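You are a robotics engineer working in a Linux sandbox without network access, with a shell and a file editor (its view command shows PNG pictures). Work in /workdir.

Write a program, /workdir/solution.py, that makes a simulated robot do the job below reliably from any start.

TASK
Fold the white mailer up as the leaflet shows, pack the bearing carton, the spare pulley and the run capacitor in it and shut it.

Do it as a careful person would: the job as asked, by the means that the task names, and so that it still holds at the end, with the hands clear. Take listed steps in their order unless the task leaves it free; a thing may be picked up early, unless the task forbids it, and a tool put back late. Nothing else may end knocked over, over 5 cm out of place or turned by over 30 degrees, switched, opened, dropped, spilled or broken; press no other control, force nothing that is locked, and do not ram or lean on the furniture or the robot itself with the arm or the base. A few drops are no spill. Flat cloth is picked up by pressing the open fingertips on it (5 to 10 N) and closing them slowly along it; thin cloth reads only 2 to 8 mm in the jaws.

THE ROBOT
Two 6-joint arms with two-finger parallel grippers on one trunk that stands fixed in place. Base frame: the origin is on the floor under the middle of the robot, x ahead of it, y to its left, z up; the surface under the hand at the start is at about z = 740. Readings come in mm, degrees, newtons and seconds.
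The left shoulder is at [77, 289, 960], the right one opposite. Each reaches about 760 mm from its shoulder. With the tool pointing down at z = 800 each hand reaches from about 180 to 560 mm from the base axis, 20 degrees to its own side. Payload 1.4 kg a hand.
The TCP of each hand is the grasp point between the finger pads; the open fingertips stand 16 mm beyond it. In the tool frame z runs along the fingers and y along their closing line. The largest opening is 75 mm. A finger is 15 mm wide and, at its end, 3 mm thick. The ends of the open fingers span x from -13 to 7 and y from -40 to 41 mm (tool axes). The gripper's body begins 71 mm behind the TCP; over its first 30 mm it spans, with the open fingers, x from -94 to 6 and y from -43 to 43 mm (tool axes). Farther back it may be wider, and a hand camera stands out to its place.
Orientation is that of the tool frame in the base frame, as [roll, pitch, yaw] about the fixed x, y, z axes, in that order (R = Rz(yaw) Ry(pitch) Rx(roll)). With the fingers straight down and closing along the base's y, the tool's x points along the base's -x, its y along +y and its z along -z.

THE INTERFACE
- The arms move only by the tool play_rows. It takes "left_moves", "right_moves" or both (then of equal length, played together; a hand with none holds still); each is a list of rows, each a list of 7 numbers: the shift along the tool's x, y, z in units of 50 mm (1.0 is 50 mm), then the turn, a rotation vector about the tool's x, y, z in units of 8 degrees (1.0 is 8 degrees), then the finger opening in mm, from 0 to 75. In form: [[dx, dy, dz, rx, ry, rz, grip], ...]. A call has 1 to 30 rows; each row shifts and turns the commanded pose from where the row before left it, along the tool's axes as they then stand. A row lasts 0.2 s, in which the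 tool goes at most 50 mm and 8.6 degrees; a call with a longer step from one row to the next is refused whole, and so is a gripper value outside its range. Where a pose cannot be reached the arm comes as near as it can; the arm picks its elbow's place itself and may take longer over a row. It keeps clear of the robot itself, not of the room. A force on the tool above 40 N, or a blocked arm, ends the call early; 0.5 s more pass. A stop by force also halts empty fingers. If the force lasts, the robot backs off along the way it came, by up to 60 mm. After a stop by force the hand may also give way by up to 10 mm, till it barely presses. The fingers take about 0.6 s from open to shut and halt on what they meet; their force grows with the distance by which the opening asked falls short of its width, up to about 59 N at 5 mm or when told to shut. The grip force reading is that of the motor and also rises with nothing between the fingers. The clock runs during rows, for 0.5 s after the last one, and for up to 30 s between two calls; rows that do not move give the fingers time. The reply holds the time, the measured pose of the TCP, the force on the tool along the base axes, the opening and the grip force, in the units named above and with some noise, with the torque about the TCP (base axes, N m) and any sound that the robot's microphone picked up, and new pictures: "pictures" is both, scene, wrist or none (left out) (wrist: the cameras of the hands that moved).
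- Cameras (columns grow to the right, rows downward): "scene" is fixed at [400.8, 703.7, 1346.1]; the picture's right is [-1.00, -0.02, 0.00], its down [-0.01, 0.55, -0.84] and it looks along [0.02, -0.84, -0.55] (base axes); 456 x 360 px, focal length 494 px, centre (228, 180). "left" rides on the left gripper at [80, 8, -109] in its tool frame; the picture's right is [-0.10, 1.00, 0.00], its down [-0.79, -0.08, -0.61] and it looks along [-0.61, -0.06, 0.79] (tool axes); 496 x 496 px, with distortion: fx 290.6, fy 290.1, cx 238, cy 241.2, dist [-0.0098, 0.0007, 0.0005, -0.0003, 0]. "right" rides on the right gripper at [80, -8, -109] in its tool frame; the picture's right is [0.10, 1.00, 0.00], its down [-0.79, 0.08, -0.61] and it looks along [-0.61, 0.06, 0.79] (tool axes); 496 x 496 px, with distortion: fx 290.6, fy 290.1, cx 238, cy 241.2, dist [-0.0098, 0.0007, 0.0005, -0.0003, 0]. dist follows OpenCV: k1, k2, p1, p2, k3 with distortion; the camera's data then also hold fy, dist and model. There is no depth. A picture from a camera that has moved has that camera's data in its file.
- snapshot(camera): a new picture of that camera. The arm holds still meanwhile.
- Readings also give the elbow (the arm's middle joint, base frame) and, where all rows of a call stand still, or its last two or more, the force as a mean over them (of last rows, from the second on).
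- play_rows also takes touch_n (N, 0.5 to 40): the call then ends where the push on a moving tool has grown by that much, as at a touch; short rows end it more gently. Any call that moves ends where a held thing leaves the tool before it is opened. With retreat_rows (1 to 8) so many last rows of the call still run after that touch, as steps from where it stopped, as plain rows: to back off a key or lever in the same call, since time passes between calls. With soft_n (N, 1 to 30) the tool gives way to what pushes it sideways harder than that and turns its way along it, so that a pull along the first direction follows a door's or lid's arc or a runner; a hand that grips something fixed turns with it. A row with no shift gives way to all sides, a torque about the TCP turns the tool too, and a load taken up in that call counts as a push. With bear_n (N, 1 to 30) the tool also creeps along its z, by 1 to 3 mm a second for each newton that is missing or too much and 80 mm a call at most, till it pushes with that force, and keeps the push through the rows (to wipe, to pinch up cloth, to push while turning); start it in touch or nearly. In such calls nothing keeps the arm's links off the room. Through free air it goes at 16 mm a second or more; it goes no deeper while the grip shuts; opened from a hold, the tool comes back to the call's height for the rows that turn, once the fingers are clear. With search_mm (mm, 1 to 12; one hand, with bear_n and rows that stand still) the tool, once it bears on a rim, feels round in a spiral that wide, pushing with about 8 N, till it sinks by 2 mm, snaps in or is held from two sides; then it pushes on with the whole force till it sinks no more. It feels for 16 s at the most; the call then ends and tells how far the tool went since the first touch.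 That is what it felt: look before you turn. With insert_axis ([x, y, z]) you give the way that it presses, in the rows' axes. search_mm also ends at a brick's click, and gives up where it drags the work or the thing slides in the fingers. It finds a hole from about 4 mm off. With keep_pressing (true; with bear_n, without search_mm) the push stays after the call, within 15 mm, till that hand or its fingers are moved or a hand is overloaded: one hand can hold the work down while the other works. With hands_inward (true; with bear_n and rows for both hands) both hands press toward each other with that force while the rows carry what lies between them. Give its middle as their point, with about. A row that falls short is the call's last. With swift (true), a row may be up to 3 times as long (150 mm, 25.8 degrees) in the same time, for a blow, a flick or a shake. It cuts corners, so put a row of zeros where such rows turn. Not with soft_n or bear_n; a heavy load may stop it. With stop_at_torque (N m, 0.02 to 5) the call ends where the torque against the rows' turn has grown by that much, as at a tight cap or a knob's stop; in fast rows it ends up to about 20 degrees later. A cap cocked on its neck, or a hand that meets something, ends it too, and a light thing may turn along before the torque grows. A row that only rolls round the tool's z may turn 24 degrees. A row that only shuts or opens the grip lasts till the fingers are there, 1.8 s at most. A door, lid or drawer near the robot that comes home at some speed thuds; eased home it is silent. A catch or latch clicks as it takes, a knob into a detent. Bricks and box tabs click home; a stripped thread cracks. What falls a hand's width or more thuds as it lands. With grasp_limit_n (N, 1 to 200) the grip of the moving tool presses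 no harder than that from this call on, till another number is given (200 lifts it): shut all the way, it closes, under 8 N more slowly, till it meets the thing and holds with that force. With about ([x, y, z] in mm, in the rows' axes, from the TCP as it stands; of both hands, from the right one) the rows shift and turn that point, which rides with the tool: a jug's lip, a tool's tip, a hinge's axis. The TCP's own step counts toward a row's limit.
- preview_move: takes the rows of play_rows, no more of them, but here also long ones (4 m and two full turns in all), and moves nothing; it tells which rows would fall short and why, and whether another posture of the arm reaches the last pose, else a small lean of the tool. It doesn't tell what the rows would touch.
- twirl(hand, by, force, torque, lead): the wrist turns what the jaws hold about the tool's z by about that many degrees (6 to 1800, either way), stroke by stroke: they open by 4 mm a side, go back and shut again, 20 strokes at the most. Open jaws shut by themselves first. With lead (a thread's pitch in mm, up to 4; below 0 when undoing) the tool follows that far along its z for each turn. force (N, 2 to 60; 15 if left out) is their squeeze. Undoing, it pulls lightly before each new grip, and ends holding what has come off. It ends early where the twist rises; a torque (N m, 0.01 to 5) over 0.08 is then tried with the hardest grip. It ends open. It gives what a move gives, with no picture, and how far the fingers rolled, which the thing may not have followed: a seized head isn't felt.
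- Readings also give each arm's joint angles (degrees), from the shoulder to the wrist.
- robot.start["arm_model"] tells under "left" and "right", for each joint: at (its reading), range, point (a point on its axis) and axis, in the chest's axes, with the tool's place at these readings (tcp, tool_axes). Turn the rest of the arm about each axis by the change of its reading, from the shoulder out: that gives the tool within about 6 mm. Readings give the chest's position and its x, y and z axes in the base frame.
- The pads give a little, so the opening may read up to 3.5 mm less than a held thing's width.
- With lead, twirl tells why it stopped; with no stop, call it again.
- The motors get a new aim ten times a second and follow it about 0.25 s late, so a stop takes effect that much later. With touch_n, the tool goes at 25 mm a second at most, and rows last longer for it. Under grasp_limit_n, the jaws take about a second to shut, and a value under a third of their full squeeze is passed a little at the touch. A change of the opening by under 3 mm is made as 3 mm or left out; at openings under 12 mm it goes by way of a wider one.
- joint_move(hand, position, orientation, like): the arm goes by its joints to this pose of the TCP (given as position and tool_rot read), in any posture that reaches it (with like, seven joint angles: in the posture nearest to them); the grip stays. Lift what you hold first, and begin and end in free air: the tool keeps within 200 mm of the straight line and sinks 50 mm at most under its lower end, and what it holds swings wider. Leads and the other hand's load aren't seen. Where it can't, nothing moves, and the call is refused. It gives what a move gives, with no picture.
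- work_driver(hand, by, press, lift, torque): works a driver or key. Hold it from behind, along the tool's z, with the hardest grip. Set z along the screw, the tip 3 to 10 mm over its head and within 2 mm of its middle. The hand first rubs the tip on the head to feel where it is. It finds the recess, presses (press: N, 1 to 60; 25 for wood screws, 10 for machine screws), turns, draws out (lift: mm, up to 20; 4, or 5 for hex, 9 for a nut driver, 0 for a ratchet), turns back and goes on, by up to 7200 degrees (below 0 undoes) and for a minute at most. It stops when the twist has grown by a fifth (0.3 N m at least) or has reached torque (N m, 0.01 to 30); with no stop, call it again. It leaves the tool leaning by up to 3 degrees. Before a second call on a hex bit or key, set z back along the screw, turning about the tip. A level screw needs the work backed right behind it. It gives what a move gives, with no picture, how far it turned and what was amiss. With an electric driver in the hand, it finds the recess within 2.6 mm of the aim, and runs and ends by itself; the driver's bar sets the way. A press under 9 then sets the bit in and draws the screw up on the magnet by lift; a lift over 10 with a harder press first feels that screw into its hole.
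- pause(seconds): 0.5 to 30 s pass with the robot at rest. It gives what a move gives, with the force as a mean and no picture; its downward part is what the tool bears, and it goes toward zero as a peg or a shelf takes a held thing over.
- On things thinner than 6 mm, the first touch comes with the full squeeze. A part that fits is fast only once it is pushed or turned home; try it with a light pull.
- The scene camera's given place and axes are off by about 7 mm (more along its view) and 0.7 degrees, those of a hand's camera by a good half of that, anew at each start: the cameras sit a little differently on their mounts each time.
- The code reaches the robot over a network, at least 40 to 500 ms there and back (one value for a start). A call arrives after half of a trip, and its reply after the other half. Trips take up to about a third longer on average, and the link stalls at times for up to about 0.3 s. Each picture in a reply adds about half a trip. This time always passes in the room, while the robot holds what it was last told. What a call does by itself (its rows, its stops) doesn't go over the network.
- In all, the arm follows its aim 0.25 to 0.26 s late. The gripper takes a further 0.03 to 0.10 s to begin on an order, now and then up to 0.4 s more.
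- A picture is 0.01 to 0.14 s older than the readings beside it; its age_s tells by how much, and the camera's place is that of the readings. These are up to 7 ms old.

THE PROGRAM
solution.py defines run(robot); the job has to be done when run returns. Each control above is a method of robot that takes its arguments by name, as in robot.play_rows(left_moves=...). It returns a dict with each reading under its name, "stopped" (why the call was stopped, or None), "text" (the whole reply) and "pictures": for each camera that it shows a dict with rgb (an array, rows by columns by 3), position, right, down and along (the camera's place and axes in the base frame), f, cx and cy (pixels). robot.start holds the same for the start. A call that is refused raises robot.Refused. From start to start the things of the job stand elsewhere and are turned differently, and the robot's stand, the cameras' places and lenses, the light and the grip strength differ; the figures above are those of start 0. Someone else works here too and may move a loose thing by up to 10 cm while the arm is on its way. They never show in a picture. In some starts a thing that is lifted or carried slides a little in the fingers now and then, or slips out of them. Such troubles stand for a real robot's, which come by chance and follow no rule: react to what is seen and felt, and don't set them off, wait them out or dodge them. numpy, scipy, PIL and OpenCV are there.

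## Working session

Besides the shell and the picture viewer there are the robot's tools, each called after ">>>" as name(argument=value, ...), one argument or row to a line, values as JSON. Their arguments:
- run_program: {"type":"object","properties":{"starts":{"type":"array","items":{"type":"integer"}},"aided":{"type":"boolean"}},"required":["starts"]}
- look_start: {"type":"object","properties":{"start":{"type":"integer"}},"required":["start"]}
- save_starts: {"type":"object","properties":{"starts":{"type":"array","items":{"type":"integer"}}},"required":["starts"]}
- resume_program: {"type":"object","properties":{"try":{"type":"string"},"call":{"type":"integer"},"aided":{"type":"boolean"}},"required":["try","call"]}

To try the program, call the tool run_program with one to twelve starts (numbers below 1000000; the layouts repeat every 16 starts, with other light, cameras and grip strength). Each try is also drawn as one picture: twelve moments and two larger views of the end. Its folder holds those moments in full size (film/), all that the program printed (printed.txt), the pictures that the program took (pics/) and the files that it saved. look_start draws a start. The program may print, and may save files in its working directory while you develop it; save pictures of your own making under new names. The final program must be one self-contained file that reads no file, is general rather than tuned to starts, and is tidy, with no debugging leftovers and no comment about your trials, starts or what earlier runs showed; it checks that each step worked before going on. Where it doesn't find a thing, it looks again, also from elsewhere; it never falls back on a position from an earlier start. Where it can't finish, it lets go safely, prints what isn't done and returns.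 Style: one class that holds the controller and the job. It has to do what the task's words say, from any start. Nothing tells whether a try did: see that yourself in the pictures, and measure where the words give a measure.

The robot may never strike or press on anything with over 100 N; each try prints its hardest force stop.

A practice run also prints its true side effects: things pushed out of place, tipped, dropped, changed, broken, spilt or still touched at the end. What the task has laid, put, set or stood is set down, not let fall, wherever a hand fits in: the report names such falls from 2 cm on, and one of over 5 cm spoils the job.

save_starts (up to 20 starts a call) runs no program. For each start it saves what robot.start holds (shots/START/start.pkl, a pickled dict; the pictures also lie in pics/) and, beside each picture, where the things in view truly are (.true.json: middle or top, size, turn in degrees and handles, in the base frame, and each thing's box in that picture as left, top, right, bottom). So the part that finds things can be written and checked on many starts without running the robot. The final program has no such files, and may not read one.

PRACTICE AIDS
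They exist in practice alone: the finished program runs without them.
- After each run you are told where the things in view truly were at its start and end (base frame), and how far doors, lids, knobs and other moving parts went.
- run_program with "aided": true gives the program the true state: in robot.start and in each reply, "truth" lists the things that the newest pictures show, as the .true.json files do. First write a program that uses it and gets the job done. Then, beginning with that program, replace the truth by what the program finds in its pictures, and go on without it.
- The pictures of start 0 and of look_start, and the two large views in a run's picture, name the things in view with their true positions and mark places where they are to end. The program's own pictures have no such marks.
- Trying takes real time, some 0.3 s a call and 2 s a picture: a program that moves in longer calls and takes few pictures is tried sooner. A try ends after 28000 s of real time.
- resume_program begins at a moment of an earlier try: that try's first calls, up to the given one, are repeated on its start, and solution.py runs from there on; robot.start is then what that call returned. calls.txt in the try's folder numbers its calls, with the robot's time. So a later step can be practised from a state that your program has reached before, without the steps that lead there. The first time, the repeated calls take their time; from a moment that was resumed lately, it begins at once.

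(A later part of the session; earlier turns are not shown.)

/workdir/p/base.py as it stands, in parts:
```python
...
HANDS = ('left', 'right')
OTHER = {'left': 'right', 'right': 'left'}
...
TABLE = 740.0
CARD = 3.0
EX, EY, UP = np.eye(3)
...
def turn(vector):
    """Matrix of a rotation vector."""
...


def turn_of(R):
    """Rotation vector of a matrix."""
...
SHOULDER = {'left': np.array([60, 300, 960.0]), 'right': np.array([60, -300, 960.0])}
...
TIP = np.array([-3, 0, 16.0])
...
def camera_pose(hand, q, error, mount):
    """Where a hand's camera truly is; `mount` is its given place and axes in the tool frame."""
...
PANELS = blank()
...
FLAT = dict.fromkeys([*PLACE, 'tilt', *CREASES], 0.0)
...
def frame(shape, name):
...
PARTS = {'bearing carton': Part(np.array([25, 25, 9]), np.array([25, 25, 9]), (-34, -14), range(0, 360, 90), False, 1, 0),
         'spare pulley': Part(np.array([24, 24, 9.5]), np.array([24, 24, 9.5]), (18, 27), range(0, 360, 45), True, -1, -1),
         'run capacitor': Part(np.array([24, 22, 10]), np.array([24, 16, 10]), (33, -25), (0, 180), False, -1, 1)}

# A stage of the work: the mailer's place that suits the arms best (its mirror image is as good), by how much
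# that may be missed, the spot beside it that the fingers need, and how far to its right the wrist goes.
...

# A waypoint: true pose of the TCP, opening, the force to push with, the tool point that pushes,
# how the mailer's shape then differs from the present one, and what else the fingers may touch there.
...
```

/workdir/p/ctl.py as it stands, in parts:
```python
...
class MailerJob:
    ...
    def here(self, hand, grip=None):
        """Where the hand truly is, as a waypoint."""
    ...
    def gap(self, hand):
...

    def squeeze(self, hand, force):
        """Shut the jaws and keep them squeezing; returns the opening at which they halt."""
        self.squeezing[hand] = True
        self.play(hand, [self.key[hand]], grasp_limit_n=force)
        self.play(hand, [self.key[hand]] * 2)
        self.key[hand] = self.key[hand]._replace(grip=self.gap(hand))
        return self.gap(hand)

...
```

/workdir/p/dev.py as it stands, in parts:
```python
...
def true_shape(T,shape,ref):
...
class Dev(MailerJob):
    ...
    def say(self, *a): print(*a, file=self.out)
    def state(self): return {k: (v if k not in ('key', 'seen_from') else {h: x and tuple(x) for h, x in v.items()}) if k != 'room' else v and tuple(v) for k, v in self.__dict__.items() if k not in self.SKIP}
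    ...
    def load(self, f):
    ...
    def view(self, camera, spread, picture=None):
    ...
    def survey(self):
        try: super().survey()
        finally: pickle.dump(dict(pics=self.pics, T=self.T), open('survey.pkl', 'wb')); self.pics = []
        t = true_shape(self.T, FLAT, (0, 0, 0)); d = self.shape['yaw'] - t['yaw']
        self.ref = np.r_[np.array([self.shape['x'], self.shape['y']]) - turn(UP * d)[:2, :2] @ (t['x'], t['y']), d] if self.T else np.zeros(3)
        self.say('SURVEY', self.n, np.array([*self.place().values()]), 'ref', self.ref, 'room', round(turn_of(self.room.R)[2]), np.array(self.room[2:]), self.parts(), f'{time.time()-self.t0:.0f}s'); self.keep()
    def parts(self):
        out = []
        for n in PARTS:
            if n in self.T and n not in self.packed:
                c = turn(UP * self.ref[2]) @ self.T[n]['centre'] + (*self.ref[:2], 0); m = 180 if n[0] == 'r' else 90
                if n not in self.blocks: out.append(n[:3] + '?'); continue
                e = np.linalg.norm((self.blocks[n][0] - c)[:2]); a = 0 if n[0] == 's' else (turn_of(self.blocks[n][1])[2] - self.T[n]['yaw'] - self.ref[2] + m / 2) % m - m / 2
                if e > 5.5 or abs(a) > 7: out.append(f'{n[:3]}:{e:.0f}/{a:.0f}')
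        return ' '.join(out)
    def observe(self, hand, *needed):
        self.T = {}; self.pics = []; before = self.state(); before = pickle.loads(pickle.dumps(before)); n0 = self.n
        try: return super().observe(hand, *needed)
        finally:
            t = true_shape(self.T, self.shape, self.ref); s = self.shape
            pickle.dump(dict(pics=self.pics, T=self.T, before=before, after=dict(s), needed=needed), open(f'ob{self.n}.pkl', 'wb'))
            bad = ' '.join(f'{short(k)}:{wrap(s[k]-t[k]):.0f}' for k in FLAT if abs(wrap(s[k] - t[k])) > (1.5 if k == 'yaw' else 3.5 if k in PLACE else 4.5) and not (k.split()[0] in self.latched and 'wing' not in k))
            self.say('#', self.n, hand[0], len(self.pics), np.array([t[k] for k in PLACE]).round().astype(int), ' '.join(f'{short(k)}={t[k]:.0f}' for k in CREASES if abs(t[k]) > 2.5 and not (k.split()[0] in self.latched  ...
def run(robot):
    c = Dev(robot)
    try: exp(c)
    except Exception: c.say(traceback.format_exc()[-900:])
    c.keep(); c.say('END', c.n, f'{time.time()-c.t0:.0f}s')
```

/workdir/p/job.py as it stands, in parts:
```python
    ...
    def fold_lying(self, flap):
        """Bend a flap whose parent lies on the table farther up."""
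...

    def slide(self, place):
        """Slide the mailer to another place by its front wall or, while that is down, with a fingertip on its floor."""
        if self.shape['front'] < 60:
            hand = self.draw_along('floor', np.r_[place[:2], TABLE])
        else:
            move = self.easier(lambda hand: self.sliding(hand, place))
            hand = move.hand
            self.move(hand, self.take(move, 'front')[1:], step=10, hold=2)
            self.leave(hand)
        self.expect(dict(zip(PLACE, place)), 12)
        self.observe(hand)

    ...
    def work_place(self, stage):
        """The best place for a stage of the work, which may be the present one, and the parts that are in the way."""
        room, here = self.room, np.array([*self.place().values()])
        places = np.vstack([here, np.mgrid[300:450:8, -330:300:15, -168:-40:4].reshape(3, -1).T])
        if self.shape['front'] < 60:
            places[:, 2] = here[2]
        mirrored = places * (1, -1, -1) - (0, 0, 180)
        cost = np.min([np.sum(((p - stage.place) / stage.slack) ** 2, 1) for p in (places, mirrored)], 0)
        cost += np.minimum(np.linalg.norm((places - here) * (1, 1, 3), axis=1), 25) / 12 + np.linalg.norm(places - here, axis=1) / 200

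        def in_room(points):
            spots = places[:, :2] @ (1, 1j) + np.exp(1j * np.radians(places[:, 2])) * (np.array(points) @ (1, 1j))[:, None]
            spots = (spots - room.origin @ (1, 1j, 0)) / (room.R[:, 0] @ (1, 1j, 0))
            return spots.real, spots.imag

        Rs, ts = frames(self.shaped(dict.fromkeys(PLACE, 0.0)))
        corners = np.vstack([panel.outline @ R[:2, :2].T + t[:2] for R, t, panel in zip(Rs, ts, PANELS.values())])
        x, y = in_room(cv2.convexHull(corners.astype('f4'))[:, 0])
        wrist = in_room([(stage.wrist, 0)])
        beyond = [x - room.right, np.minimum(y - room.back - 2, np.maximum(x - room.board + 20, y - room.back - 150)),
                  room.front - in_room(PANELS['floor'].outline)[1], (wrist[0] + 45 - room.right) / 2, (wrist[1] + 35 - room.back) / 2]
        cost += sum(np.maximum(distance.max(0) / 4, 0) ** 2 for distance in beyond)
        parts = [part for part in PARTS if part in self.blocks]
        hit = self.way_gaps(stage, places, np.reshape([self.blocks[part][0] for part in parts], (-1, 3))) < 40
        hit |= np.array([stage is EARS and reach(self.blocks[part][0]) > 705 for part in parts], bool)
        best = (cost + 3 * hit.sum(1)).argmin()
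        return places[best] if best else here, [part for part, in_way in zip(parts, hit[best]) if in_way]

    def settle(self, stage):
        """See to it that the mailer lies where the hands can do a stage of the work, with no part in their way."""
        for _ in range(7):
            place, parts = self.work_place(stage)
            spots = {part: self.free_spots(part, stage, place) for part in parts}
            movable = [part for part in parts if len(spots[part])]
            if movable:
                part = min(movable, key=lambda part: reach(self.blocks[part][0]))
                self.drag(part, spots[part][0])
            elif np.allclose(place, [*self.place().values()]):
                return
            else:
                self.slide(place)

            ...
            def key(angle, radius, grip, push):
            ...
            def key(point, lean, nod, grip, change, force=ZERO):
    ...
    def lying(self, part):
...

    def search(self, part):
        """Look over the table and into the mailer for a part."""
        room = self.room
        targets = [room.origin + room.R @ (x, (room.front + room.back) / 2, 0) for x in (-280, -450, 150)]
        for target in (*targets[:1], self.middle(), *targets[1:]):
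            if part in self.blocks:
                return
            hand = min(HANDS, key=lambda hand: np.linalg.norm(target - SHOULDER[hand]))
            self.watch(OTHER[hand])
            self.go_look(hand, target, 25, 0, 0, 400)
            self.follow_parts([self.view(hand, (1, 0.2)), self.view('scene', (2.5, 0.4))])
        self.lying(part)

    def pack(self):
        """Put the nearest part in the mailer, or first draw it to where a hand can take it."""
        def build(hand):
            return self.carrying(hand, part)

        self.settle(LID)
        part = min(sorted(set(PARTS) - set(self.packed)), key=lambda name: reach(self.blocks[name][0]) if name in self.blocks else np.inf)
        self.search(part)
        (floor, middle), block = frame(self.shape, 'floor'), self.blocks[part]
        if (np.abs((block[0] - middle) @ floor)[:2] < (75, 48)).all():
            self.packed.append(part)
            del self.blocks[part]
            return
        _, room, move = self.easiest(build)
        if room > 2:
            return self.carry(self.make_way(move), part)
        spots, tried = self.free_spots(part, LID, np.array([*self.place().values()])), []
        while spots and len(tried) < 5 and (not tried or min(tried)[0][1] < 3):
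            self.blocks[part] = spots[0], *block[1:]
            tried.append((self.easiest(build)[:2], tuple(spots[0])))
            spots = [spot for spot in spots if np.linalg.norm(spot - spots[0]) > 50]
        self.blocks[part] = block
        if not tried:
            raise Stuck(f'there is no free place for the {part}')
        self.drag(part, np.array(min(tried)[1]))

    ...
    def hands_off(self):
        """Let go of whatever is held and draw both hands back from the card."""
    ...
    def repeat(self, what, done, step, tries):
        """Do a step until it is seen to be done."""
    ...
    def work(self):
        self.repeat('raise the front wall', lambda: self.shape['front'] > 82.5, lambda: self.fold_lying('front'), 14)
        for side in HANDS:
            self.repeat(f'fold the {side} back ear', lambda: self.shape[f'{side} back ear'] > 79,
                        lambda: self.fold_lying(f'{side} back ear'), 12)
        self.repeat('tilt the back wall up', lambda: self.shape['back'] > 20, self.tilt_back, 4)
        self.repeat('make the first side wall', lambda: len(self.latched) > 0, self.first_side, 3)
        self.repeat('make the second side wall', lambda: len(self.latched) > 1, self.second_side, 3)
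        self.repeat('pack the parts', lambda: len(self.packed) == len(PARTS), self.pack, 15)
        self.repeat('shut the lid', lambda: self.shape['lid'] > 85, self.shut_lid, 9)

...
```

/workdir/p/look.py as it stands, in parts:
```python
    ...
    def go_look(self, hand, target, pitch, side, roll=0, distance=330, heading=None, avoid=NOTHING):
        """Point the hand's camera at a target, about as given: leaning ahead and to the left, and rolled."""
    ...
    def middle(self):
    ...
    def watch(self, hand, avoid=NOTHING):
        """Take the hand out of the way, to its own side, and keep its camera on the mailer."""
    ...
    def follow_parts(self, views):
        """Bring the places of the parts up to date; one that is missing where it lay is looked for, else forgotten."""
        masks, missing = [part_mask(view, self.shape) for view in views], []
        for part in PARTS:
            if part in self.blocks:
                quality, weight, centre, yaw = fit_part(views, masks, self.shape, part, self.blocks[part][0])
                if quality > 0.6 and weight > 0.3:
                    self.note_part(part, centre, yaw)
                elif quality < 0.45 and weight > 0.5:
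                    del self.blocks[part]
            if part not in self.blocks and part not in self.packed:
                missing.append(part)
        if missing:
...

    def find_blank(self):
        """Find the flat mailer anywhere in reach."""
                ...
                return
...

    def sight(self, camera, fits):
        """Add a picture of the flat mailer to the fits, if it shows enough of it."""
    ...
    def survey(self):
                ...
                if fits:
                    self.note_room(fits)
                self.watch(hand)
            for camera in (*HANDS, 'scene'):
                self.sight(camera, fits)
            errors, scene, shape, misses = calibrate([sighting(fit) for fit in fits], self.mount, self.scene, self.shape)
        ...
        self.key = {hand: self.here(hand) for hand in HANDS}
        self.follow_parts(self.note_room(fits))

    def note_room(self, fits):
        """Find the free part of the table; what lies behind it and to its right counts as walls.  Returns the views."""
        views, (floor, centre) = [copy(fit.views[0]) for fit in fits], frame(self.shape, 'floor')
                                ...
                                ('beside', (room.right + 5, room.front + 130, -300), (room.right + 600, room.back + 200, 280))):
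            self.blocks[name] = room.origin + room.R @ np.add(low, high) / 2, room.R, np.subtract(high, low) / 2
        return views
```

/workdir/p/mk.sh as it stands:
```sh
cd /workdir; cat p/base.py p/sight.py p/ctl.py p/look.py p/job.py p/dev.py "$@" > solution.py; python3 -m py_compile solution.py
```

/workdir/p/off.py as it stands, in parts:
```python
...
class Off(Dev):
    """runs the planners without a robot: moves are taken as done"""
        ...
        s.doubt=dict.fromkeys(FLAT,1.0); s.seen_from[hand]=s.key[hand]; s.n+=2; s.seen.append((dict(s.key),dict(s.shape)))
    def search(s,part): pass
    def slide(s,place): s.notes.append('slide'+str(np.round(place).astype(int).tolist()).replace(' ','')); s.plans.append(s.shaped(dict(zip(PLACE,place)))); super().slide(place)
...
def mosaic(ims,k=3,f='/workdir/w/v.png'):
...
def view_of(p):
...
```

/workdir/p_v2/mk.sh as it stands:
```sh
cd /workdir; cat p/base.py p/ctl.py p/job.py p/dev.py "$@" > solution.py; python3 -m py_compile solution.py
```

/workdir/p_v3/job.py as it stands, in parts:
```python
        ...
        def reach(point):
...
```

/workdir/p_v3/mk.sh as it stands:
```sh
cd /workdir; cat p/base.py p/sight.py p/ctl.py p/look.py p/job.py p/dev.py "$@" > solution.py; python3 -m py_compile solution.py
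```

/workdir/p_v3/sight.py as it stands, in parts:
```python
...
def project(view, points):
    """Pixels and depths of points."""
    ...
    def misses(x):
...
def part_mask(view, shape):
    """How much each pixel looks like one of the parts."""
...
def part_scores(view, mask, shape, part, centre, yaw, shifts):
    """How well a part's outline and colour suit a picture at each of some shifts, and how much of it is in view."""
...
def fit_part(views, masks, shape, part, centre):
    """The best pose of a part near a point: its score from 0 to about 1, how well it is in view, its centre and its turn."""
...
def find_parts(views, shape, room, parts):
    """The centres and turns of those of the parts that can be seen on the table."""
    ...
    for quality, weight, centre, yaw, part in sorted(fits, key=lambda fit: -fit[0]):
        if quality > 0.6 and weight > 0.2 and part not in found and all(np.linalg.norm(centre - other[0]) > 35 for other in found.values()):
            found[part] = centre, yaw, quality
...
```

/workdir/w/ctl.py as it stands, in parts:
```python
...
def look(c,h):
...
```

```bash
cd /workdir; python3 - <<'EOF'
def sub(f,a,b,cnt=1):
    s=open(f).read(); assert s.count(a)>=1,(f,a); open(f,'w').write(s.replace(a,b,cnt))
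J='p/job.py'
s=open('p/base.py').read()
a=s.index('# A stage of the work'); b=s.index('# A waypoint: true pose')
s=s[:a]+'''# A stage of the work: the mailer's place that suits the arms best (its mirror image is as good), by how much that may
# be missed, the mm that x must grow per degree of yaw, the spot that the fingers need, and how far out the wrist goes.
Stage = namedtuple('Stage', 'place slack skew spot wrist')
FRONT = Stage((360, -150, -135), (25, 120, 100), 0, (0, -125), 0)
EARS = Stage((372, -210, -112), (17, 70, 40), 0, (170, 85), 200)
WALLS = Stage((392, -150, -97), (25, 50, 8), -2.5, (255, 0), 385)
LID = Stage((398, -130, -97), (25, 35, 9), 0, (90, 0), 280)

'''+s[b:]
open('p/base.py','w').write(s)
sub(J,'''        mirrored = places * (1, -1, -1) - (0, 0, 180)
        cost = np.min([np.sum(((p - stage.place) / stage.slack) ** 2, 1) for p in (places, mirrored)], 0)
''','''        misses = np.array([places, places * (1, -1, -1) - (0, 0, 180)]) - stage.place
        misses[..., 0] -= stage.skew * misses[..., 2]
        cost = np.sum((misses / stage.slack) ** 2, 2).min(0)
''')
sub(J,'''        corners = np.vstack([panel.outline @ R[:2, :2].T + t[:2] for R, t, panel in zip(Rs, ts, PANELS.values())])
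        x, y = in_room(cv2.convexHull(corners.astype('f4'))[:, 0])
''','''        corners = np.vstack([panel.outline @ R[:, :2].T + t for R, t, panel in zip(Rs, ts, PANELS.values())])
        corners = corners[cv2.convexHull(corners[:, :2].astype('f4'), returnPoints=False).ravel()]
        x, y = in_room(corners[:, :2])
        y = y - 0.2 * (corners[:, 2:] - TABLE)
''')
EOF
python3 w/dryall.py "(1,4,5,12,14,15)"
cat > w/tp.py <<'EOF'
exec(open('/workdir/p/off.py').read())
def survey_views(run):
    D=pickle.load(open(run+'/survey.pkl','rb')); c=Off(sorted(glob.glob(run+'/st*.pkl'),key=lambda f:int(f.split('/st')[-1][:-4]))[0],True); V=[]
    for p in D['pics']:
        p=dict(p); cam=p['camera']; p['tint']=c.tint[cam]
        p['t'],p['R']=c.scene if cam=='scene' else camera_pose(cam,p['q'],c.error[cam],c.mount[cam]); V.append(view_of(p))
    return c,V,D['T']
def tpos(c,T,n): return turn(UP*c.ref[2])@T[n]['centre']+(*c.ref[:2],0)
if __name__=='__main__' and len(sys.argv)>1:
  for run in sys.argv[1:]:
    c,V,T=survey_views(glob.glob(f'/workdir/runs/{run}')[0]); M=[part_mask(v,c.shape) for v in V]; t=time.time()
    print(run,len(V),{n[:3]:(p[0].round(),round(p[2],2)) for n,p in find_parts(V,c.shape,c.room,PARTS).items()},time.time()-t)
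    for n in PARTS:
        print(' ',n,tpos(c,T,n).round(),[np.round(fit_part(V,M,c.shape,m,tpos(c,T,n))[:2],2).tolist() for m in PARTS],'in state',c.blocks.get(n,[0])[0])
EOF
python3 w/tp.py 046_start1 046_start4
```

```text
4 ok 310 slide[372,120,-140] drag b 417>498 slide[340,195,-88] slide[396,135,-84] | r:sweeping-2
1 ok 314 drag s 549>624 slide[372,-210,-112] slide[388,-150,-96] drag s 624>536 drag r 691>515 | 
12 ok 327 slide[332,0,-61] drag s 428>489 slide[364,180,-48] drag b 383>433 slide[396,195,-80] slide[396,135,-84] | 
5 ok 304 drag s 589>653 slide[348,-195,-112] slide[388,-135,-96] | r:lifting1
15 ok 328 slide[332,60,-73] drag s 490>443 slide[364,165,-48] drag r 364>337 slide[396,195,-80] slide[396,135,-84] | 
14 ok 335 slide[348,-165,-152] drag b 538>499 drag r 618>533 slide[388,-150,-96] drag r 533>494 drag r 494>468 drag s 698>499 | r:dragging-4
046_start1 20 {'bea': (array([562.,  18., 749.]), np.float64(0.97)), 'spa': (array([ 547., -177.,  750.]), np.float64(0.97)), 'run': (array([ 688., -126.,  750.]), np.float64(0.68))} 17.072657108306885
  bearing carton [562.  17. 749.] [[0.97, 4.17], [0.18, 3.98], [0.27, 4.04]] in state [560.5  16.7 749. ]
  spare pulley [ 546. -178.  749.] [[0.08, 7.49], [0.95, 7.55], [0.81, 7.61]] in state [ 546.5 -178.1  749.5]
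  run capacitor [ 686. -120.  750.] [[0.03, 2.8], [0.76, 2.9], [0.66, 3.1]] in state [ 155.4 -329.6  753. ]
046_start4 20 {'bea': (array([416., 361., 749.]), np.float64(1.18)), 'spa': (array([402., 458., 750.]), np.float64(1.11)), 'run': (array([536., 350., 750.]), np.float64(1.07))} 15.755842208862305
  bearing carton [416. 362. 749.] [[1.21, 6.13], [-0.01, 6.24], [0.26, 5.91]] in state [415.8 359.3 749. ]
  spare pulley [399. 457. 749.] [[0.1, 3.22], [1.12, 3.34], [0.85, 3.29]] in state [400.8 459.3 749.5]
  run capacitor [533. 347. 750.] [[0.19, 5.12], [0.8, 4.88], [1.07, 4.76]] in state [535.8 351.3 750. ]
```

```bash
cd /workdir; sed -i 's/EARS = Stage((372, -210, -112), (17, 70, 40)/EARS = Stage((372, -210, -122), (17, 70, 30)/' p/base.py; cat > w/t1.py <<'EOF'
exec(open('/workdir/w/tp.py').read().split('if __name__')[0])
ims=[]
for run in ('046_start1','046_start4'):
  c,V,T=survey_views('/workdir/runs/'+run); M=[part_mask(v,c.shape) for v in V]
  for n,p in [(n,tpos(c,T,n)) for n in list(PARTS)[1:]]+[('run capacitor',np.array([155.4,-329.6,753]))]*(run[-1]=='1'):
    row=[]
    for v,m in zip(V,M):
        px,d=project(v,p); s,w=part_scores(v,m,c.shape,n,p,T[n]['yaw'],np.zeros((1,3)))
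        if w>0.15:
            k=110/(90*v.lens['f']/d); A=np.array([[k,0,55-k*px[0]],[0,k,55-k*px[1]]]); im=cv2.warpAffine(v.lens['rgb'],A,(110,110)); cv2.putText(im,f'{v.camera[0]}{s[0]/w:.2f} {d:.0f}',(1,10),0,.35,(255,255,0)); row.append((w,im))
    row=[r[1] for r in sorted(row,key=lambda r:-r[0])[:11]]; ims+=row+[row[0]*0]*(11-len(row))
mosaic(ims,11)
EOF
python3 w/t1.py
```

```text
(no output)
```

View /workdir/w/v.png

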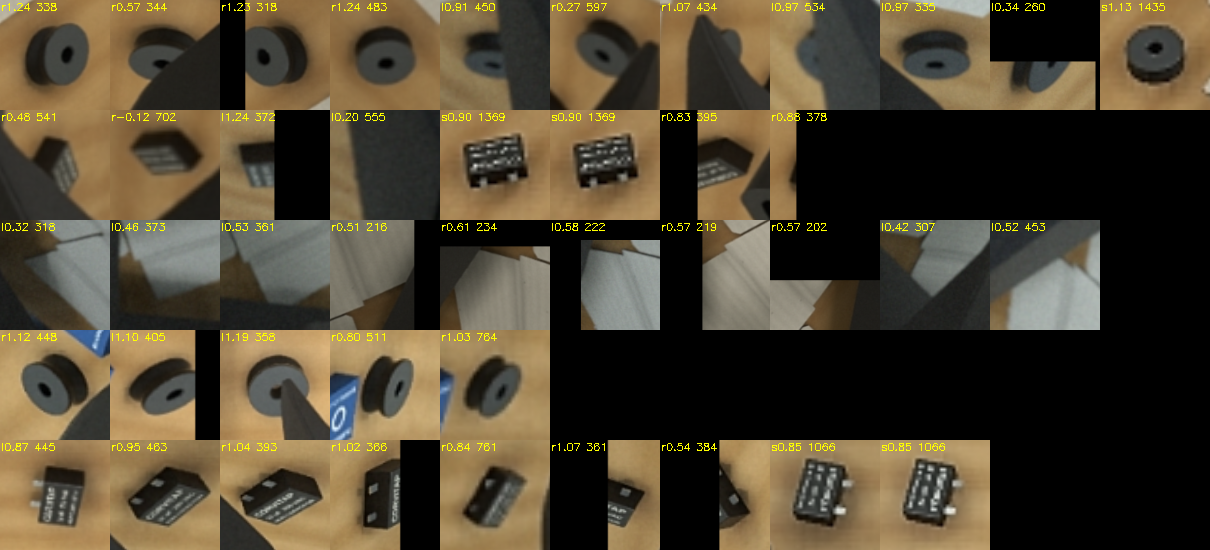

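```bash
cd /workdir; python3 - <<'EOF'
def sub(f,a,b,cnt=1):
    s=open(f).read(); assert s.count(a)>=1,(f,a); open(f,'w').write(s.replace(a,b,cnt))
J='p/job.py'
sub('p/sight.py','if quality > 0.6 and weight > 0.2 and part','if quality > 0.78 and weight > 0.2 and part')
sub('p/look.py','if quality > 0.6 and weight > 0.3:','if quality > 0.72 and weight > 0.3:')
sub('p/look.py','        self.follow_parts(self.note_room(fits))\n','''        self.note_room(fits)
        self.observe('left')
        self.search()
''')
sub('p/look.py','  Returns the views."""','"""')
sub('p/look.py','''np.subtract(high, low) / 2
        return views''','''np.subtract(high, low) / 2''')
s=open(J).read()
a=s.index('    def search('); b=s.index('    def pack(')
s=s[:a]+s[b:]
s=s.replace('''        part = min(sorted(set(PARTS) - set(self.packed)), key=lambda name: reach(self.blocks[name][0]) if name in self.blocks else np.inf)
        self.search(part)
        (floor, middle), block = frame(self.shape, 'floor'), self.blocks[part]''','''        part = min(sorted(set(PARTS) - set(self.packed)), key=lambda name: reach(self.blocks[name][0]) if name in self.blocks else np.inf)
        (floor, middle), block = frame(self.shape, 'floor'), self.lying(part)''')
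s=s.replace('''        for _ in range(7):
            place, parts''','''        for _ in range(7):
            self.search()
            place, parts''')
open(J,'w').write(s)
sub('p/look.py','''    def find_blank(self):''','''    def search(self):
        """Look over the table and into the mailer for the parts whose places are not known."""
        room = self.room
        targets = [room.origin + room.R @ (x, room.front + y, 0) for x, y in ((-270, 230), (-430, 300), (150, 150))]
        for target in (targets[0], self.middle(), *targets[1:]):
            if all(part in self.blocks or part in self.packed for part in PARTS):
                return
            hand = min(HANDS, key=lambda hand: np.linalg.norm(target - SHOULDER[hand]))
            self.watch(OTHER[hand])
            self.go_look(hand, target, self.random.uniform(20, 35), self.random.uniform(-15, 15), 0, 400)
            self.follow_parts([self.view(hand, (1, 0.2)), self.view('scene', (2.5, 0.4))])

    def find_blank(self):''')
sub('p/off.py','def search(s,part): pass','def search(s): pass')
sub('p/dev.py','''        try: super().survey()
        finally: pickle.dump(dict(pics=self.pics, T=self.T), open('survey.pkl', 'wb')); self.pics = []
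        t = true_shape(self.T, FLAT, (0, 0, 0)); d = self.shape['yaw'] - t['yaw']
        self.ref = np.r_[np.array([self.shape['x'], self.shape['y']]) - turn(UP * d)[:2, :2] @ (t['x'], t['y']), d] if self.T else np.zeros(3)
''','''        try: super().survey()
        finally:
            if self.ref is None: pickle.dump(dict(pics=self.pics, T=self.T), open('survey.pkl', 'wb'))
''')
sub('p/dev.py','''        self.T = {}; self.pics = []; before''','''        if self.ref is None:
            pickle.dump(dict(pics=self.pics, T=self.T), open('survey.pkl', 'wb'))
            t = true_shape(self.T, FLAT, (0, 0, 0)); d = self.shape['yaw'] - t['yaw']
            self.ref = np.r_[np.array([self.shape['x'], self.shape['y']]) - turn(UP * d)[:2, :2] @ (t['x'], t['y']), d] if self.T else np.zeros(3)
        self.T = {}; self.pics = []; before''')
sub('p/dev.py',"    def slide(self, place):","""    def search(self):
        if not all(p in self.blocks or p in self.packed for p in PARTS):
            self.T = {}; self.pics = []; before = pickle.loads(pickle.dumps(self.state())); miss = [p[:3] for p in PARTS if p not in self.blocks and p not in self.packed]
            try: super().search()
            finally: self.say('  SEARCH', self.n, miss, len(self.pics), self.parts()); pickle.dump(dict(pics=self.pics, T=self.T, before=before), open(f'se{self.n}.pkl', 'wb'))
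    def slide(self, place):""")
EOF
cat > p/xall.py <<'EOF'
def exp(c):
    c.survey(); c.work(); c.say('DONE'); c.hands_off()
    for h in HANDS: c.watch(h)
EOF
cat > p/x1.py <<'EOF'
def exp(c):
    c.survey()
    c.repeat('raise the front wall', lambda: c.shape['front'] > 82.5, lambda: c.fold_lying('front'), 9)
EOF
cat > w/o.sh <<'EOF'
# usage: o.sh [width] [dir glob]
for d in $(ls -d /workdir/runs/${2:-$(ls /workdir/runs | tail -1 | cut -c1-3)}*); do echo "--- $d"; cat $d/out.txt | sed 's/  */ /g; s/\[ /[/g; s/\.\([] ]\)/\1/g' | grep -v "^ plan" | sed "s,\.0,,g" | cut -c1-${1:-220}; done
EOF
python3 w/dry.py 10 | tail -1; sh p/mk.sh p/x1.py
```

```text
['slide[372,-210,-120]', 'slide[388,-150,-96]', 'drag r 627>502'] 306 23.174264907836914
```

>>> run_program(
  starts=[10,15],
  aided=true,
)

```text
start 10: the program ran to its end; ended at 274 s after 108 calls; force stops 0; side effects: none; picture: runs/047_start10/film.png
truly, at the start (base frame, mm): white mailer middle [327.0, -222.0, 741.0], turned -115.0 degrees; bearing carton middle [693.0, -223.0, 749.0], turned 23.0 degrees; white mailer inside top [331.0, -223.0, 743.0], turned -115.0 degrees; spare pulley middle [613.0, 88.0, 749.0], turned -124.0 degrees; run capacitor middle [584.0, -27.0, 750.0], turned -118.0 degrees; white mailer front wall middle [245.0, -184.0, 741.0], turned to 0.0 degrees (shut 90.0, open 0.0); white mailer right outer wall middle [274.0, -335.0, 741.0], turned to -0.0 degrees (shut 90.0, open 0.0); white mailer back wall middle [409.0, -260.0, 741.0], turned to -0.0 degrees (shut 90.0, open 0.0); white mailer right front ear middle [197.0, -289.0, 741.0], turned to -0.0 degrees (shut 90.0, open 0.0); white mailer right back ear middle [359.0, -365.0, 741.0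], turned to 0.0 degrees (shut 90.0, open 0.0); white mailer right wall top middle [259.0, -367.0, 741.0], turned to 0.0 degrees (shut 90.0, open 0.0); white mailer left outer wall middle [380.0, -108.0, 741.0], turned to -0.0 degrees (shut 90.0, open 0.0); white mailer right inner wall middle [245.0, -398.0, 741.0], turned to 0.0 degrees (shut 90.0, open 0.0); white mailer left front ear middle [295.0, -79.0, 741.0], turned to -0.0 degrees (shut 90.0, open 0.0); white mailer left back ear middle [457.0, -154.0, 741.0], turned to 0.0 degrees (shut 90.0, open 0.0); white mailer lid middle [490.0, -298.0, 741.0], turned to -0.0 degrees (shut 90.0, open 0.0)
truly, at the end (base frame, mm): white mailer middle [310.0, -216.0, 742.0], turned -114.0 degrees; bearing carton middle [693.0, -223.0, 749.0], turned 23.0 degrees; white mailer inside top [313.0, -218.0, 743.0], turned -114.0 degrees; spare pulley middle [613.0, 88.0, 749.0], turned -124.0 degrees; run capacitor middle [584.0, -27.0, 750.0], turned -118.0 degrees; white mailer front wall middle [246.0, -187.0, 771.0], turned to 69.5 degrees (shut 90.0, open 0.0); white mailer left front ear middle [294.0, -82.0, 770.0], turned to -0.5 degrees (shut 90.0, open 0.0); white mailer right front ear middle [198.0, -293.0, 770.0], turned to -0.5 degrees (shut 90.0, open 0.0); white mailer left outer wall middle [361.0, -102.0, 742.0], turned to 0.1 degrees (shut 90.0, open 0.0); white mailer left wall top middle [376.0, -71.0, 742.0], turned to -0.1 degrees (shut 90.0, open 0.0); white mailer right outer wall middle [258.0, -330.0, 742.0], turned to 0.1 degrees (shut 90.0, open 0.0); white mailer back wall middle [392.0, -254.0, 742.0], turned to -0.0 degrees (shut 90.0, open 0.0); white mailer left inner wall middle [390.0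, -39.0, 742.0], turned to -0.0 degrees (shut 90.0, open 0.0); white mailer left back ear middle [439.0, -147.0, 742.0], turned to 0.2 degrees (shut 90.0, open 0.0); white mailer right wall top middle [244.0, -362.0, 742.0], turned to -0.1 degrees (shut 90.0, open 0.0); white mailer right back ear middle [343.0, -359.0, 742.0], turned to 0.2 degrees (shut 90.0, open 0.0)
truly, parts that move: white mailer front wall turns from 90 (shut) to 0 (open) degrees: 0 at the start, 0 to 137.6 on the way, 69.5 at the end; white mailer right outer wall turns from 90 (shut) to 0 (open) degrees: -0 at the start, -0 to 0.5 on the way, 0.1 at the end; white mailer back wall turns from 90 (shut) to 0 (open) degrees: -0 at the start, -0.3 to -0 on the way, -0 at the end; white mailer right front ear turns from 90 (shut) to 0 (open) degrees: -0 at the start, -5.3 to -0 on the way, -0.5 at the end; white mailer right back ear turns from 90 (shut) to 0 (open) degrees: 0 at the start, 0 to 0.2 on the way, 0.2 at the end; white mailer right wall top turns from 90 (shut) to 0 (open) degrees: 0 at the start, -0.2 to 0 on the way, -0.1 at the end; white mailer left outer wall turns from 90 (shut) to 0 (open) degrees: -0 at the start, -0 to 0.8 on the way, 0.1 at the end; white mailer right inner wall turns from 90 (shut) to 0 (open) degrees: 0 at the start, 0 to 0 on the way, -0 at the end

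start 15: the program ran to its end; ended at 542 s after 266 calls; force stops 4, the hardest at 41 N; side effects: none; picture: runs/047_start15/film.png
truly, at the start (base frame, mm): white mailer middle [285.0, 84.0, 741.0], turned -73.0 degrees; bearing carton middle [498.0, 456.0, 749.0], turned 144.0 degrees; white mailer inside top [289.0, 85.0, 743.0], turned -73.0 degrees; spare pulley middle [502.0, 301.0, 749.0], turned 152.0 degrees; run capacitor middle [323.0, 439.0, 750.0], turned 28.0 degrees; white mailer right outer wall middle [321.0, -36.0, 741.0], turned to -0.0 degrees (shut 90.0, open 0.0); white mailer right front ear middle [234.0, -53.0, 741.0], turned to -0.0 degrees (shut 90.0, open 0.0); white mailer front wall middle [199.0, 58.0, 741.0], turned to 0.0 degrees (shut 90.0, open 0.0); white mailer right wall top middle [332.0, -69.0, 741.0], turned to 0.0 degrees (shut 90.0, open 0.0); white mailer right back ear middle [404.0, -1.0, 741.0], turned to 0.0 degrees (shut 90.0, open 0.0); white mailer right inner wall middle [341.0, -102.0, 741.0], turned to 0.0 degrees (shut 90.0, open 0.0); white mailer back wall middle [372.0, 110.0, 741.0], turned to -0.0 degrees (shut 90.0, open 0.0); white mailer left inner wall middle [229.0, 270.0, 741.0], turned to 0.0 degrees (shut 90.0, open 0.0); white mailer left back ear middle [337.0, 221.0, 741.0], turned to 0.0 degrees (shut 90.0, open 0.0); white mailer left wall top middle [239.0, 237.0, 741.0], turned to 0.0 degrees (shut 90.0, open 0.0); white mailer left lid wing middle [427.0, 237.0, 741.0], turned to 0.0 degrees (shut 90.0, open 0.0)
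truly, at the end (base frame, mm): white mailer middle [337.0, 63.0, 741.0], turned -67.0 degrees; bearing carton middle [498.0, 456.0, 749.0], turned 144.0 degrees; white mailer inside top [341.0, 65.0, 743.0], turned -67.0 degrees; spare pulley middle [502.0, 301.0, 749.0], turned 152.0 degrees; run capacitor middle [323.0, 439.0, 750.0], turned 28.0 degrees; white mailer front wall middle [278.0, 38.0, 772.0], turned to 80.4 degrees (shut 90.0, open 0.0); white mailer right front ear middle [321.0, -70.0, 771.0], turned to -6.9 degrees (shut 90.0, open 0.0); white mailer left front ear middle [230.0, 144.0, 771.0], turned to -6.9 degrees (shut 90.0, open 0.0); white mailer right outer wall middle [386.0, -52.0, 742.0], turned to 0.1 degrees (shut 90.0, open 0.0); white mailer right wall top middle [399.0, -84.0, 742.0], turned to 0.0 degrees (shut 90.0, open 0.0); white mailer left outer wall middle [288.0, 178.0, 742.0], turned to 0.1 degrees (shut 90.0, open 0.0); white mailer back wall middle [421.0, 98.0, 741.0], turned to -0.0 degrees (shut 90.0, open 0.0); white mailer right inner wall middle [413.0, -116.0, 742.0], turned to -0.0 degrees (shut 90.0, open 0.0); white mailer right back ear middle [465.0, -9.0, 742.0], turned to 0.7 degrees (shut 90.0, open 0.0); white mailer left wall top middle [275.0, 210.0, 742.0], turned to -0.1 degrees (shut 90.0, open 0.0); white mailer left back ear middle [374.0, 205.0, 742.0], turned to 0.4 degrees (shut 90.0, open 0.0)
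truly, parts that move: white mailer right outer wall turns from 90 (shut) to 0 (open) degrees: -0 at the start, -0 to 0.8 on the way, 0.1 at the end; white mailer right front ear turns from 90 (shut) to 0 (open) degrees: -0 at the start, -9.3 to -0 on the way, -6.9 at the end; white mailer front wall turns from 90 (shut) to 0 (open) degrees: 0 at the start, 0 to 139.4 on the way, 80.4 at the end; white mailer right wall top turns from 90 (shut) to 0 (open) degrees: 0 at the start, -0.1 to 0 on the way, 0 at the end; white mailer right back ear turns from 90 (shut) to 0 (open) degrees: 0 at the start, 0 to 0.7 on the way, 0.7 at the end; white mailer right inner wall turns from 90 (shut) to 0 (open) degrees: 0 at the start, -0.1 to 0 on the way, -0 at the end; white mailer back wall turns from 90 (shut) to 0 (open) degrees: -0 at the start, -0.2 to 0.6 on the way, -0 at the end; white mailer left inner wall turns from 90 (shut) to 0 (open) degrees: 0 at the start, -0.1 to 0 on the way, -0 at the end
```

```bash
cd /workdir; sh w/o.sh 200
```

```text
--- /workdir/runs/047_start10
# 36 l 2 [328 -224 -115] run:6/4
SURVEY 36 [328.3 -223.5 -114.6] ref [-0.7 -4.4 0.4] room -135 [-622.5 352.5 -152.5 332.5 -272.5] run:6/4 67s
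== 36 raise the front wall (67s)
# 39 r 2 [327 -224 -115] bea:2/-8 run:6/4
# 46 r 2 [322 -221 -115] run:6/4
== 46 raise the front wall (98s)
# 54 r 2 [317 -218 -115] run:6/4
== 54 raise the front wall (120s)
# 63 r 2 [310 -215 -114] bea:6/4 run:6/4
== 63 raise the front wall (147s)
# 71 r 2 [308 -215 -114] front=6 bea:6/-2 run:6/4
== 71 raise the front wall (171s)
# 80 r 2 [307 -214 -114] front=12 bea:8/1 spa:25/0 run:6/4
== 80 raise the front wall (196s)
# 88 r 2 [309 -214 -114] front=24 spa:28/0 run:6/4
== 88 raise the front wall (219s)
# 96 r 2 [310 -215 -114] front=34 bea:6/-5 spa:28/0 run:6/4
== 96 raise the front wall (244s)
# 102 r 2 [310 -217 -114] front=51 !! rfe:-7 bea:6/-2 spa:27/0 run:6/4
== 102 raise the front wall (269s)
# 108 r 2 [310 -219 -114] front=70 !! rfe:-7 bea:8/-5 spa:29/0 run:6/4
Traceback (most recent call last):
 File "solution.py", line 1927, in run
 try: exp(c)
 ~~~^^^
 File "solution.py", line 1932, in exp
 c.repeat('raise the front wall', lambda: c.shape['front'] > 82.5, lambda: c.fold_lying('front'), 9)
 ~~~~~~~~^^^^^^^^^^^^^^^^^^^^^^^^^^^^^^^^^^^^^^^^^^^^^^^^^^^^^^^^^^^^^^^^^^^^^^^^^^^^^^^^^^^^^^^^^^^
 File "solution.py", line 1897, in repeat
 super().repeat(what, done, marked, tries)
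 ~~~~~~~~~~~~~~^^^^^^^^^^^^^^^^^^^^^^^^^^^
 File "solution.py", line 1807, in repeat
 raise Stuck(f'could not {what}: {why}')
<run_path>.Stuck: could not raise the front wall: it does not stay

END 108 309s
--- /workdir/runs/047_start15
# 36 l 2 [279 81 -73] bea:6/-6 run:6/11
SURVEY 36 [278.8 81.3 -73.3] ref [-6.1 -1.8 -0.2] room -90 [-662.5 317.5 -152.5 342.5 -237.5] bea:6/-6 run:6/11 66s
== 36 raise the front wall (66s)
 SLIDE 36 [324 60 -73]
# 39 l 2 [279 81 -73] bea:6/-6 run:6/11
TXT 41 stopped in row 5 (left hand): the force on the tool passed its limit at 40 N (the readings are from after the stop); the commanded pose is now the measured one
# 45 l 2 [298 70 -72] bea:6/-6 run:6/11
 SLIDE 45 [324 45 -72]
# 51 l 2 [304 64 -72] bea:6/-6 run:5/17
 SLIDE 51 [316 60 -72]
# 55 r 2 [304 64 -72] bea:6/-6 run:5/11
# 60 r 2 [306 64 -72] bea:6/-6 run:7/26
 SLIDE 60 [316 60 -72]
# 66 r 2 [306 65 -72] bea:6/-6 run:7/26
 SLIDE 66 [316 60 -72]
# 72 r 2 [307 65 -72] bea:6/-6 run:5/23
 SLIDE 72 [316 60 -72]
# 78 r 2 [307 65 -72] bea:6/-6
 SLIDE 78 [316 60 -72]
# 84 r 2 [308 65 -72] bea:6/-6 run:5/14
# 88 l 2 [308 65 -72] bea:6/-6 run:5/14
# 95 l 2 [306 64 -72] front=6 bea:6/-6 run:5/14
== 95 raise the front wall (180s)
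# 103 l 2 [308 65 -72] front=18 bea:6/-6 run:5/14
== 103 raise the front wall (203s)
 SLIDE 103 [316 60 -72]
# 107 r 2 [308 65 -72] front=18 bea:6/-6 run:5/20
# 112 r 2 [308 65 -72] front=18 bea:6/-6 run:7/23
 SLIDE 112 [316 60 -72]
# 116 l 2 [308 65 -72] front=18 bea:6/-6 run:7/23
# 121 l 2 [310 64 -72] front=18 bea:6/-6 run:7/23
 SLIDE 121 [316 60 -72]
# 128 l 2 [311 63 -72] front=18 bea:6/-6 run:7/23
 SLIDE 128 [316 60 -72]
# 132 r 2 [311 63 -72] front=18 bea:6/-6 run:5/20
# 137 r 2 [311 64 -72] front=18 bea:6/-6 run:5/20
 SLIDE 137 [316 60 -72]
# 141 l 2 [311 64 -72] front=18 bea:6/-6 spa:7/0 run:5/20
# 146 l 2 [312 63 -72] front=18 bea:6/-6 run:5/20
 SLIDE 146 [316 60 -72]
# 152 l 2 [313 62 -72] front=18 bea:6/-6 run:5/20
 SLIDE 152 [316 60 -72]
# 158 l 2 [313 62 -72] front=18 bea:6/-6 run:5/20
# 162 l 2 [313 62 -72] front=18 bea:6/-6 run:5/20
TXT 166 stopped in row 10 (left hand): the force on the tool passed its limit at 40 N (the readings are from after the stop); the commanded pose is now the measured one
# 170 l 2 [314 62 -72] front=23 bea:6/-6 run:5/20
== 170 raise the front wall (377s)
# 174 r 2 [314 62 -72] front=23 bea:6/-6 run:5/20
# 181 r 2 [316 63 -72] front=33 bea:6/-6 run:5/20
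== 181 raise the front wall (440s)
# 185 l 2 [316 63 -72] front=33 bea:6/-6 run:5/20
# 190 l 2 [323 66 -71] front=37 bea:6/-6 run:5/20
== 190 raise the front wall (486s)
 SLIDE 190 [316 60 -71]
# 193 l 2 [323 66 -71] front=37 bea:6/-6 run:5/20
# 198 l 2 [323 66 -71] front=37 bea:6/-6 run:5/20
 SLIDE 198 [316 60 -71]
# 204 l 2 [323 65 -71] front=37 bea:6/-6 run:5/20
 SLIDE 204 [316 60 -71]
# 210 l 2 [323 65 -71] front=37 bea:6/-6 run:5/20
 SLIDE 210 [316 60 -71]
# 216 l 2 [323 65 -71] front=37 bea:6/-6 run:5/20
 SLIDE 216 [316 60 -71]
# 222 l 2 [323 64 -71] front=37 bea:6/-6 run:5/20
 SLIDE 222 [316 60 -71]
# 228 l 2 [323 64 -71] front=37 bea:6/-6 run:5/20
 SLIDE 228 [316 60 -71]
# 234 l 2 [323 64 -71] front=37 bea:6/-6 run:5/20
# 237 l 2 [323 64 -71] front=37 bea:6/-6 run:5/20
# 242 l 2 [324 64 -71] front=58 !! lfe:-8 bea:6/-6 run:5/20
== 242 raise the front wall (624s)
TXT 245 stopped in row 23 (left hand): the held thing left the tool; the commanded pose is now the measured one
TXT 246 stopped (left hand): the held thing left the tool; the commanded pose is now the measured one
# 250 l 2 [328 63 -70] front=73 !! lfe:-6 bea:6/-6 run:5/20
== 250 raise the front wall (666s)
TXT 253 stopped in row 17 (left hand): the force on the tool passed its limit at 41 N (the readings are from after the stop); the commanded pose is now the measured one
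TXT 254 stopped (left hand): the held thing left the tool; the commanded pose is now the measured one
# 258 l 2 [321 65 -69] front=79 !! lfe:-5 bea:6/-6 run:5/20
== 258 raise the front wall (703s)
TXT 261 stopped in row 21 (left hand): the force on the tool passed its limit at 40 N (the readings are from after the stop); the commanded pose is now the measured one
# 266 l 2 [331 60 -67] front=80 lfe=-7 rfe=-7 bea:6/-6 run:5/20
Traceback (most recent call last):
 File "solution.py", line 1927, in run
 try: exp(c)
 ~~~^^^
 File "solution.py", line 1932, in exp
 c.repeat('raise the front wall', lambda: c.shape['front'] > 82.5, lambda: c.fold_lying('front'), 9)
 ~~~~~~~~^^^^^^^^^^^^^^^^^^^^^^^^^^^^^^^^^^^^^^^^^^^^^^^^^^^^^^^^^^^^^^^^^^^^^^^^^^^^^^^^^^^^^^^^^^^
 File "solution.py", line 1897, in repeat
 super().repeat(what, done, marked, tries)
 ~~~~~~~~~~~~~~^^^^^^^^^^^^^^^^^^^^^^^^^^^
 File "solution.py", line 1807, in repeat
 raise Stuck(f'could not {what}: {why}')
<run_path>.Stuck: could not raise the front wall: it does not stay

END 266 740s
```

```bash
cd /workdir; grep plan runs/047_start10/out.txt | head -4; grep plan runs/047_start15/out.txt | sed -n '1,3p;$p'; sed -n '39,56p' runs/047_start10/calls.txt | cut -c1-200; python3 - <<'EOF'
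def sub(f,a,b,cnt=1):
    s=open(f).read(); assert s.count(a)>=1,(f,a); open(f,'w').write(s.replace(a,b,cnt))
sub('p/dev.py','''    except Exception: c.say(traceback.format_exc()[-900:])''','''    except Stuck as e: c.say('STUCK', e)
    except Exception: c.say(traceback.format_exc()[-700:])''')
sub('p/dev.py',"    def slide(self, place):","""    def squeeze(self, hand, force):
        g = super().squeeze(hand, force); self.gaps = getattr(self, 'gaps', []) + [round(g)]; return g
    def off(self, hand):
        k, h = self.key[hand], self.here(hand); F = frame(self.shape, 'floor')[0]; c = frame(self.shape, 'floor')[1] - UP * CARD / 2
        tips = [(h.p + h.R @ (TIP + s * EY * self.gap(hand) / 2) - c) @ F for s in (1, -1)]
        self.say('   at', self.n, *tips, 'turn', turn_of(h.R @ k.R.T) @ F, 'F', np.array(self.reply[hand + '_ft_force']) @ F, 'gap', self.gap(hand))
    def slide(self, place):""")
sub('p/dev.py',"bool(bad) + bad, self.parts())","bool(bad) + bad, self.parts(), 'g' + str(self.gaps) if getattr(self, 'gaps', 0) else ''); self.gaps = []")
sub('p/dev.py',"if e > 5.5 or abs(a) > 7:","if e > 8 or abs(a) > 10:")
EOF
cat > p/x1.py <<'EOF'
def exp(c):
    c.load('/workdir/runs/047_start10/st36.pkl'); c.n=36
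    old=c.play
    def play(hand,path,**o):
        r=old(hand,path,**o)
        if path[-1].force.any(): c.off(hand)
        return r
    c.play=play
    c.fold_lying('front'); c.fold_lying('front')
EOF
sh p/mk.sh p/x1.py
```

```text
  plan r pinching q16 gap12 1 [ 1. 12.]
  plan r pinching q14 gap11 1 [-2. 16.]
  plan r pinching q13 gap11 1 [-7. 20.]
  plan r pinching q11 gap11 1 [-23.  21.]
  plan l dragging q34 gap5 1 [60. 22. 30.]
  plan l dragging q42 gap13 1 [ 0. 25. 25.]
  plan r dragging q40 gap18 1 [ 0. 25. 25.]
  plan l pinching q7 gap10 -1 [31. -2.]
39 76.5 s snapshot
40 81.4 s play_rows
41 87.0 s play_rows
42 88.1 s play_rows
43 90.9 s play_rows
44 95.0 s play_rows
45 95.1 s snapshot
46 95.4 s snapshot
47 98.6 s play_rows
48 102.8 s play_rows
49 108.5 s play_rows
50 109.7 s play_rows
51 112.8 s play_rows
52 116.8 s play_rows
53 117.0 s snapshot
54 117.2 s snapshot
55 121.1 s play_rows
56 122.6 s play_rows
```

>>> resume_program(
  try="047_start10",
  call=36,
  aided=true,
)

```text
start 10: the program crashed; ended at 67 s after 0 calls; force stops 0; side effects: none; picture: runs/048_start10/film.png
truly, at the start (base frame, mm): white mailer middle [327.0, -222.0, 741.0], turned -115.0 degrees; bearing carton middle [693.0, -223.0, 749.0], turned 23.0 degrees; white mailer inside top [331.0, -223.0, 743.0], turned -115.0 degrees; spare pulley middle [613.0, 88.0, 749.0], turned -124.0 degrees; run capacitor middle [584.0, -27.0, 750.0], turned -118.0 degrees; white mailer front wall middle [245.0, -184.0, 741.0], turned to 0.0 degrees (shut 90.0, open 0.0); white mailer right outer wall middle [274.0, -335.0, 741.0], turned to -0.0 degrees (shut 90.0, open 0.0); white mailer back wall middle [409.0, -260.0, 741.0], turned to -0.0 degrees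 (shut 90.0, open 0.0); white mailer right front ear middle [197.0, -289.0, 741.0], turned to -0.0 degrees (shut 90.0, open 0.0); white mailer right back ear middle [359.0, -365.0, 741.0], turned to 0.0 degrees (shut 90.0, open 0.0); white mailer right wall top middle [259.0, -367.0, 741.0], turned to 0.0 degrees (shut 90.0, open 0.0); white mailer left outer wall middle [380.0, -108.0, 741.0], turned to -0.0 degrees (shut 90.0, open 0.0); white mailer right inner wall middle [245.0, -398.0, 741.0], turned to 0.0 degrees (shut 90.0, open 0.0); white mailer left front ear middle [295.0, -79.0, 741.0], turned to -0.0 degrees (shut 90.0, open 0.0); white mailer left back ear middle [457.0, -154.0, 741.0], turned to 0.0 degrees (shut 90.0, open 0.0); white mailer lid middle [490.0, -298.0, 741.0], turned to -0.0 degrees (shut 90.0, open 0.0)
truly, at the end (base frame, mm): white mailer middle [327.0, -222.0, 741.0], turned -115.0 degrees; bearing carton middle [693.0, -223.0, 749.0], turned 23.0 degrees; white mailer inside top [331.0, -223.0, 743.0], turned -115.0 degrees; spare pulley middle [613.0, 88.0, 749.0], turned -124.0 degrees; run capacitor middle [584.0, -27.0, 750.0], turned -118.0 degrees; white mailer right front ear middle [197.0, -289.0, 741.0], turned to -0.0 degrees (shut 90.0, open 0.0); white mailer right wall top middle [259.0, -367.0, 741.0], turned to 0.0 degrees (shut 90.0, open 0.0); white mailer right outer wall middle [274.0, -335.0, 741.0], turned to -0.0 degrees (shut 90.0, open 0.0); white mailer right inner wall middle [245.0, -398.0, 741.0], turned to 0.0 degrees (shut 90.0, open 0.0); white mailer left front ear middle [295.0, -79.0, 741.0], turned to -0.0 degrees (shut 90.0, open 0.0); white mailer left inner wall middle [409.0, -46.0,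 741.0], turned to 0.0 degrees (shut 90.0, open 0.0); white mailer left wall top middle [395.0, -77.0, 741.0], turned to 0.0 degrees (shut 90.0, open 0.0); white mailer left outer wall middle [380.0, -108.0, 741.0], turned to -0.0 degrees (shut 90.0, open 0.0); white mailer front wall middle [245.0, -184.0, 741.0], turned to 0.0 degrees (shut 90.0, open 0.0); white mailer right back ear middle [359.0, -365.0, 741.0], turned to 0.0 degrees (shut 90.0, open 0.0); white mailer left back ear middle [457.0, -154.0, 741.0], turned to 0.0 degrees (shut 90.0, open 0.0)
truly, parts that move: white mailer front wall turns from 90 (shut) to 0 (open) degrees: 0 at the start, 0 to 0 on the way, 0 at the end; white mailer right outer wall turns from 90 (shut) to 0 (open) degrees: -0 at the start, -0 to -0 on the way, -0 at the end; white mailer back wall turns from 90 (shut) to 0 (open) degrees: -0 at the start, -0 to -0 on the way, -0 at the end; white mailer right front ear turns from 90 (shut) to 0 (open) degrees: -0 at the start, -0 to -0 on the way, -0 at the end; white mailer right back ear turns from 90 (shut) to 0 (open) degrees: 0 at the start, 0 to 0 on the way, 0 at the end; white mailer right wall top turns from 90 (shut) to 0 (open) degrees: 0 at the start, 0 to 0 on the way, 0 at the end; white mailer left outer wall turns from 90 (shut) to 0 (open) degrees: -0 at the start, -0 to -0 on the way, -0 at the end; white mailer right inner wall turns from 90 (shut) to 0 (open) degrees: 0 at the start, 0 to 0 on the way, 0 at the end
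Traceback (most recent call last):
  File "solution.py", line 1932, in run
    c = Dev(robot)
  File "solution.py", line 1865, in __init__
    super().__init__(robot)
    ~~~~~~~~~~~~~~~~^^^^^^^
  File "solution.py", line 808, in __init__
    (p, R), picture = self.read_pose(hand), robot.start['pictures'][hand]
                                            ~~~~~~~~~~~~~~~~~~~~~~~^^^^^^
KeyError: 'left'
```

```bash
cd /workdir; sh w/o.sh 200
```

```text
--- /workdir/runs/048_start10
```

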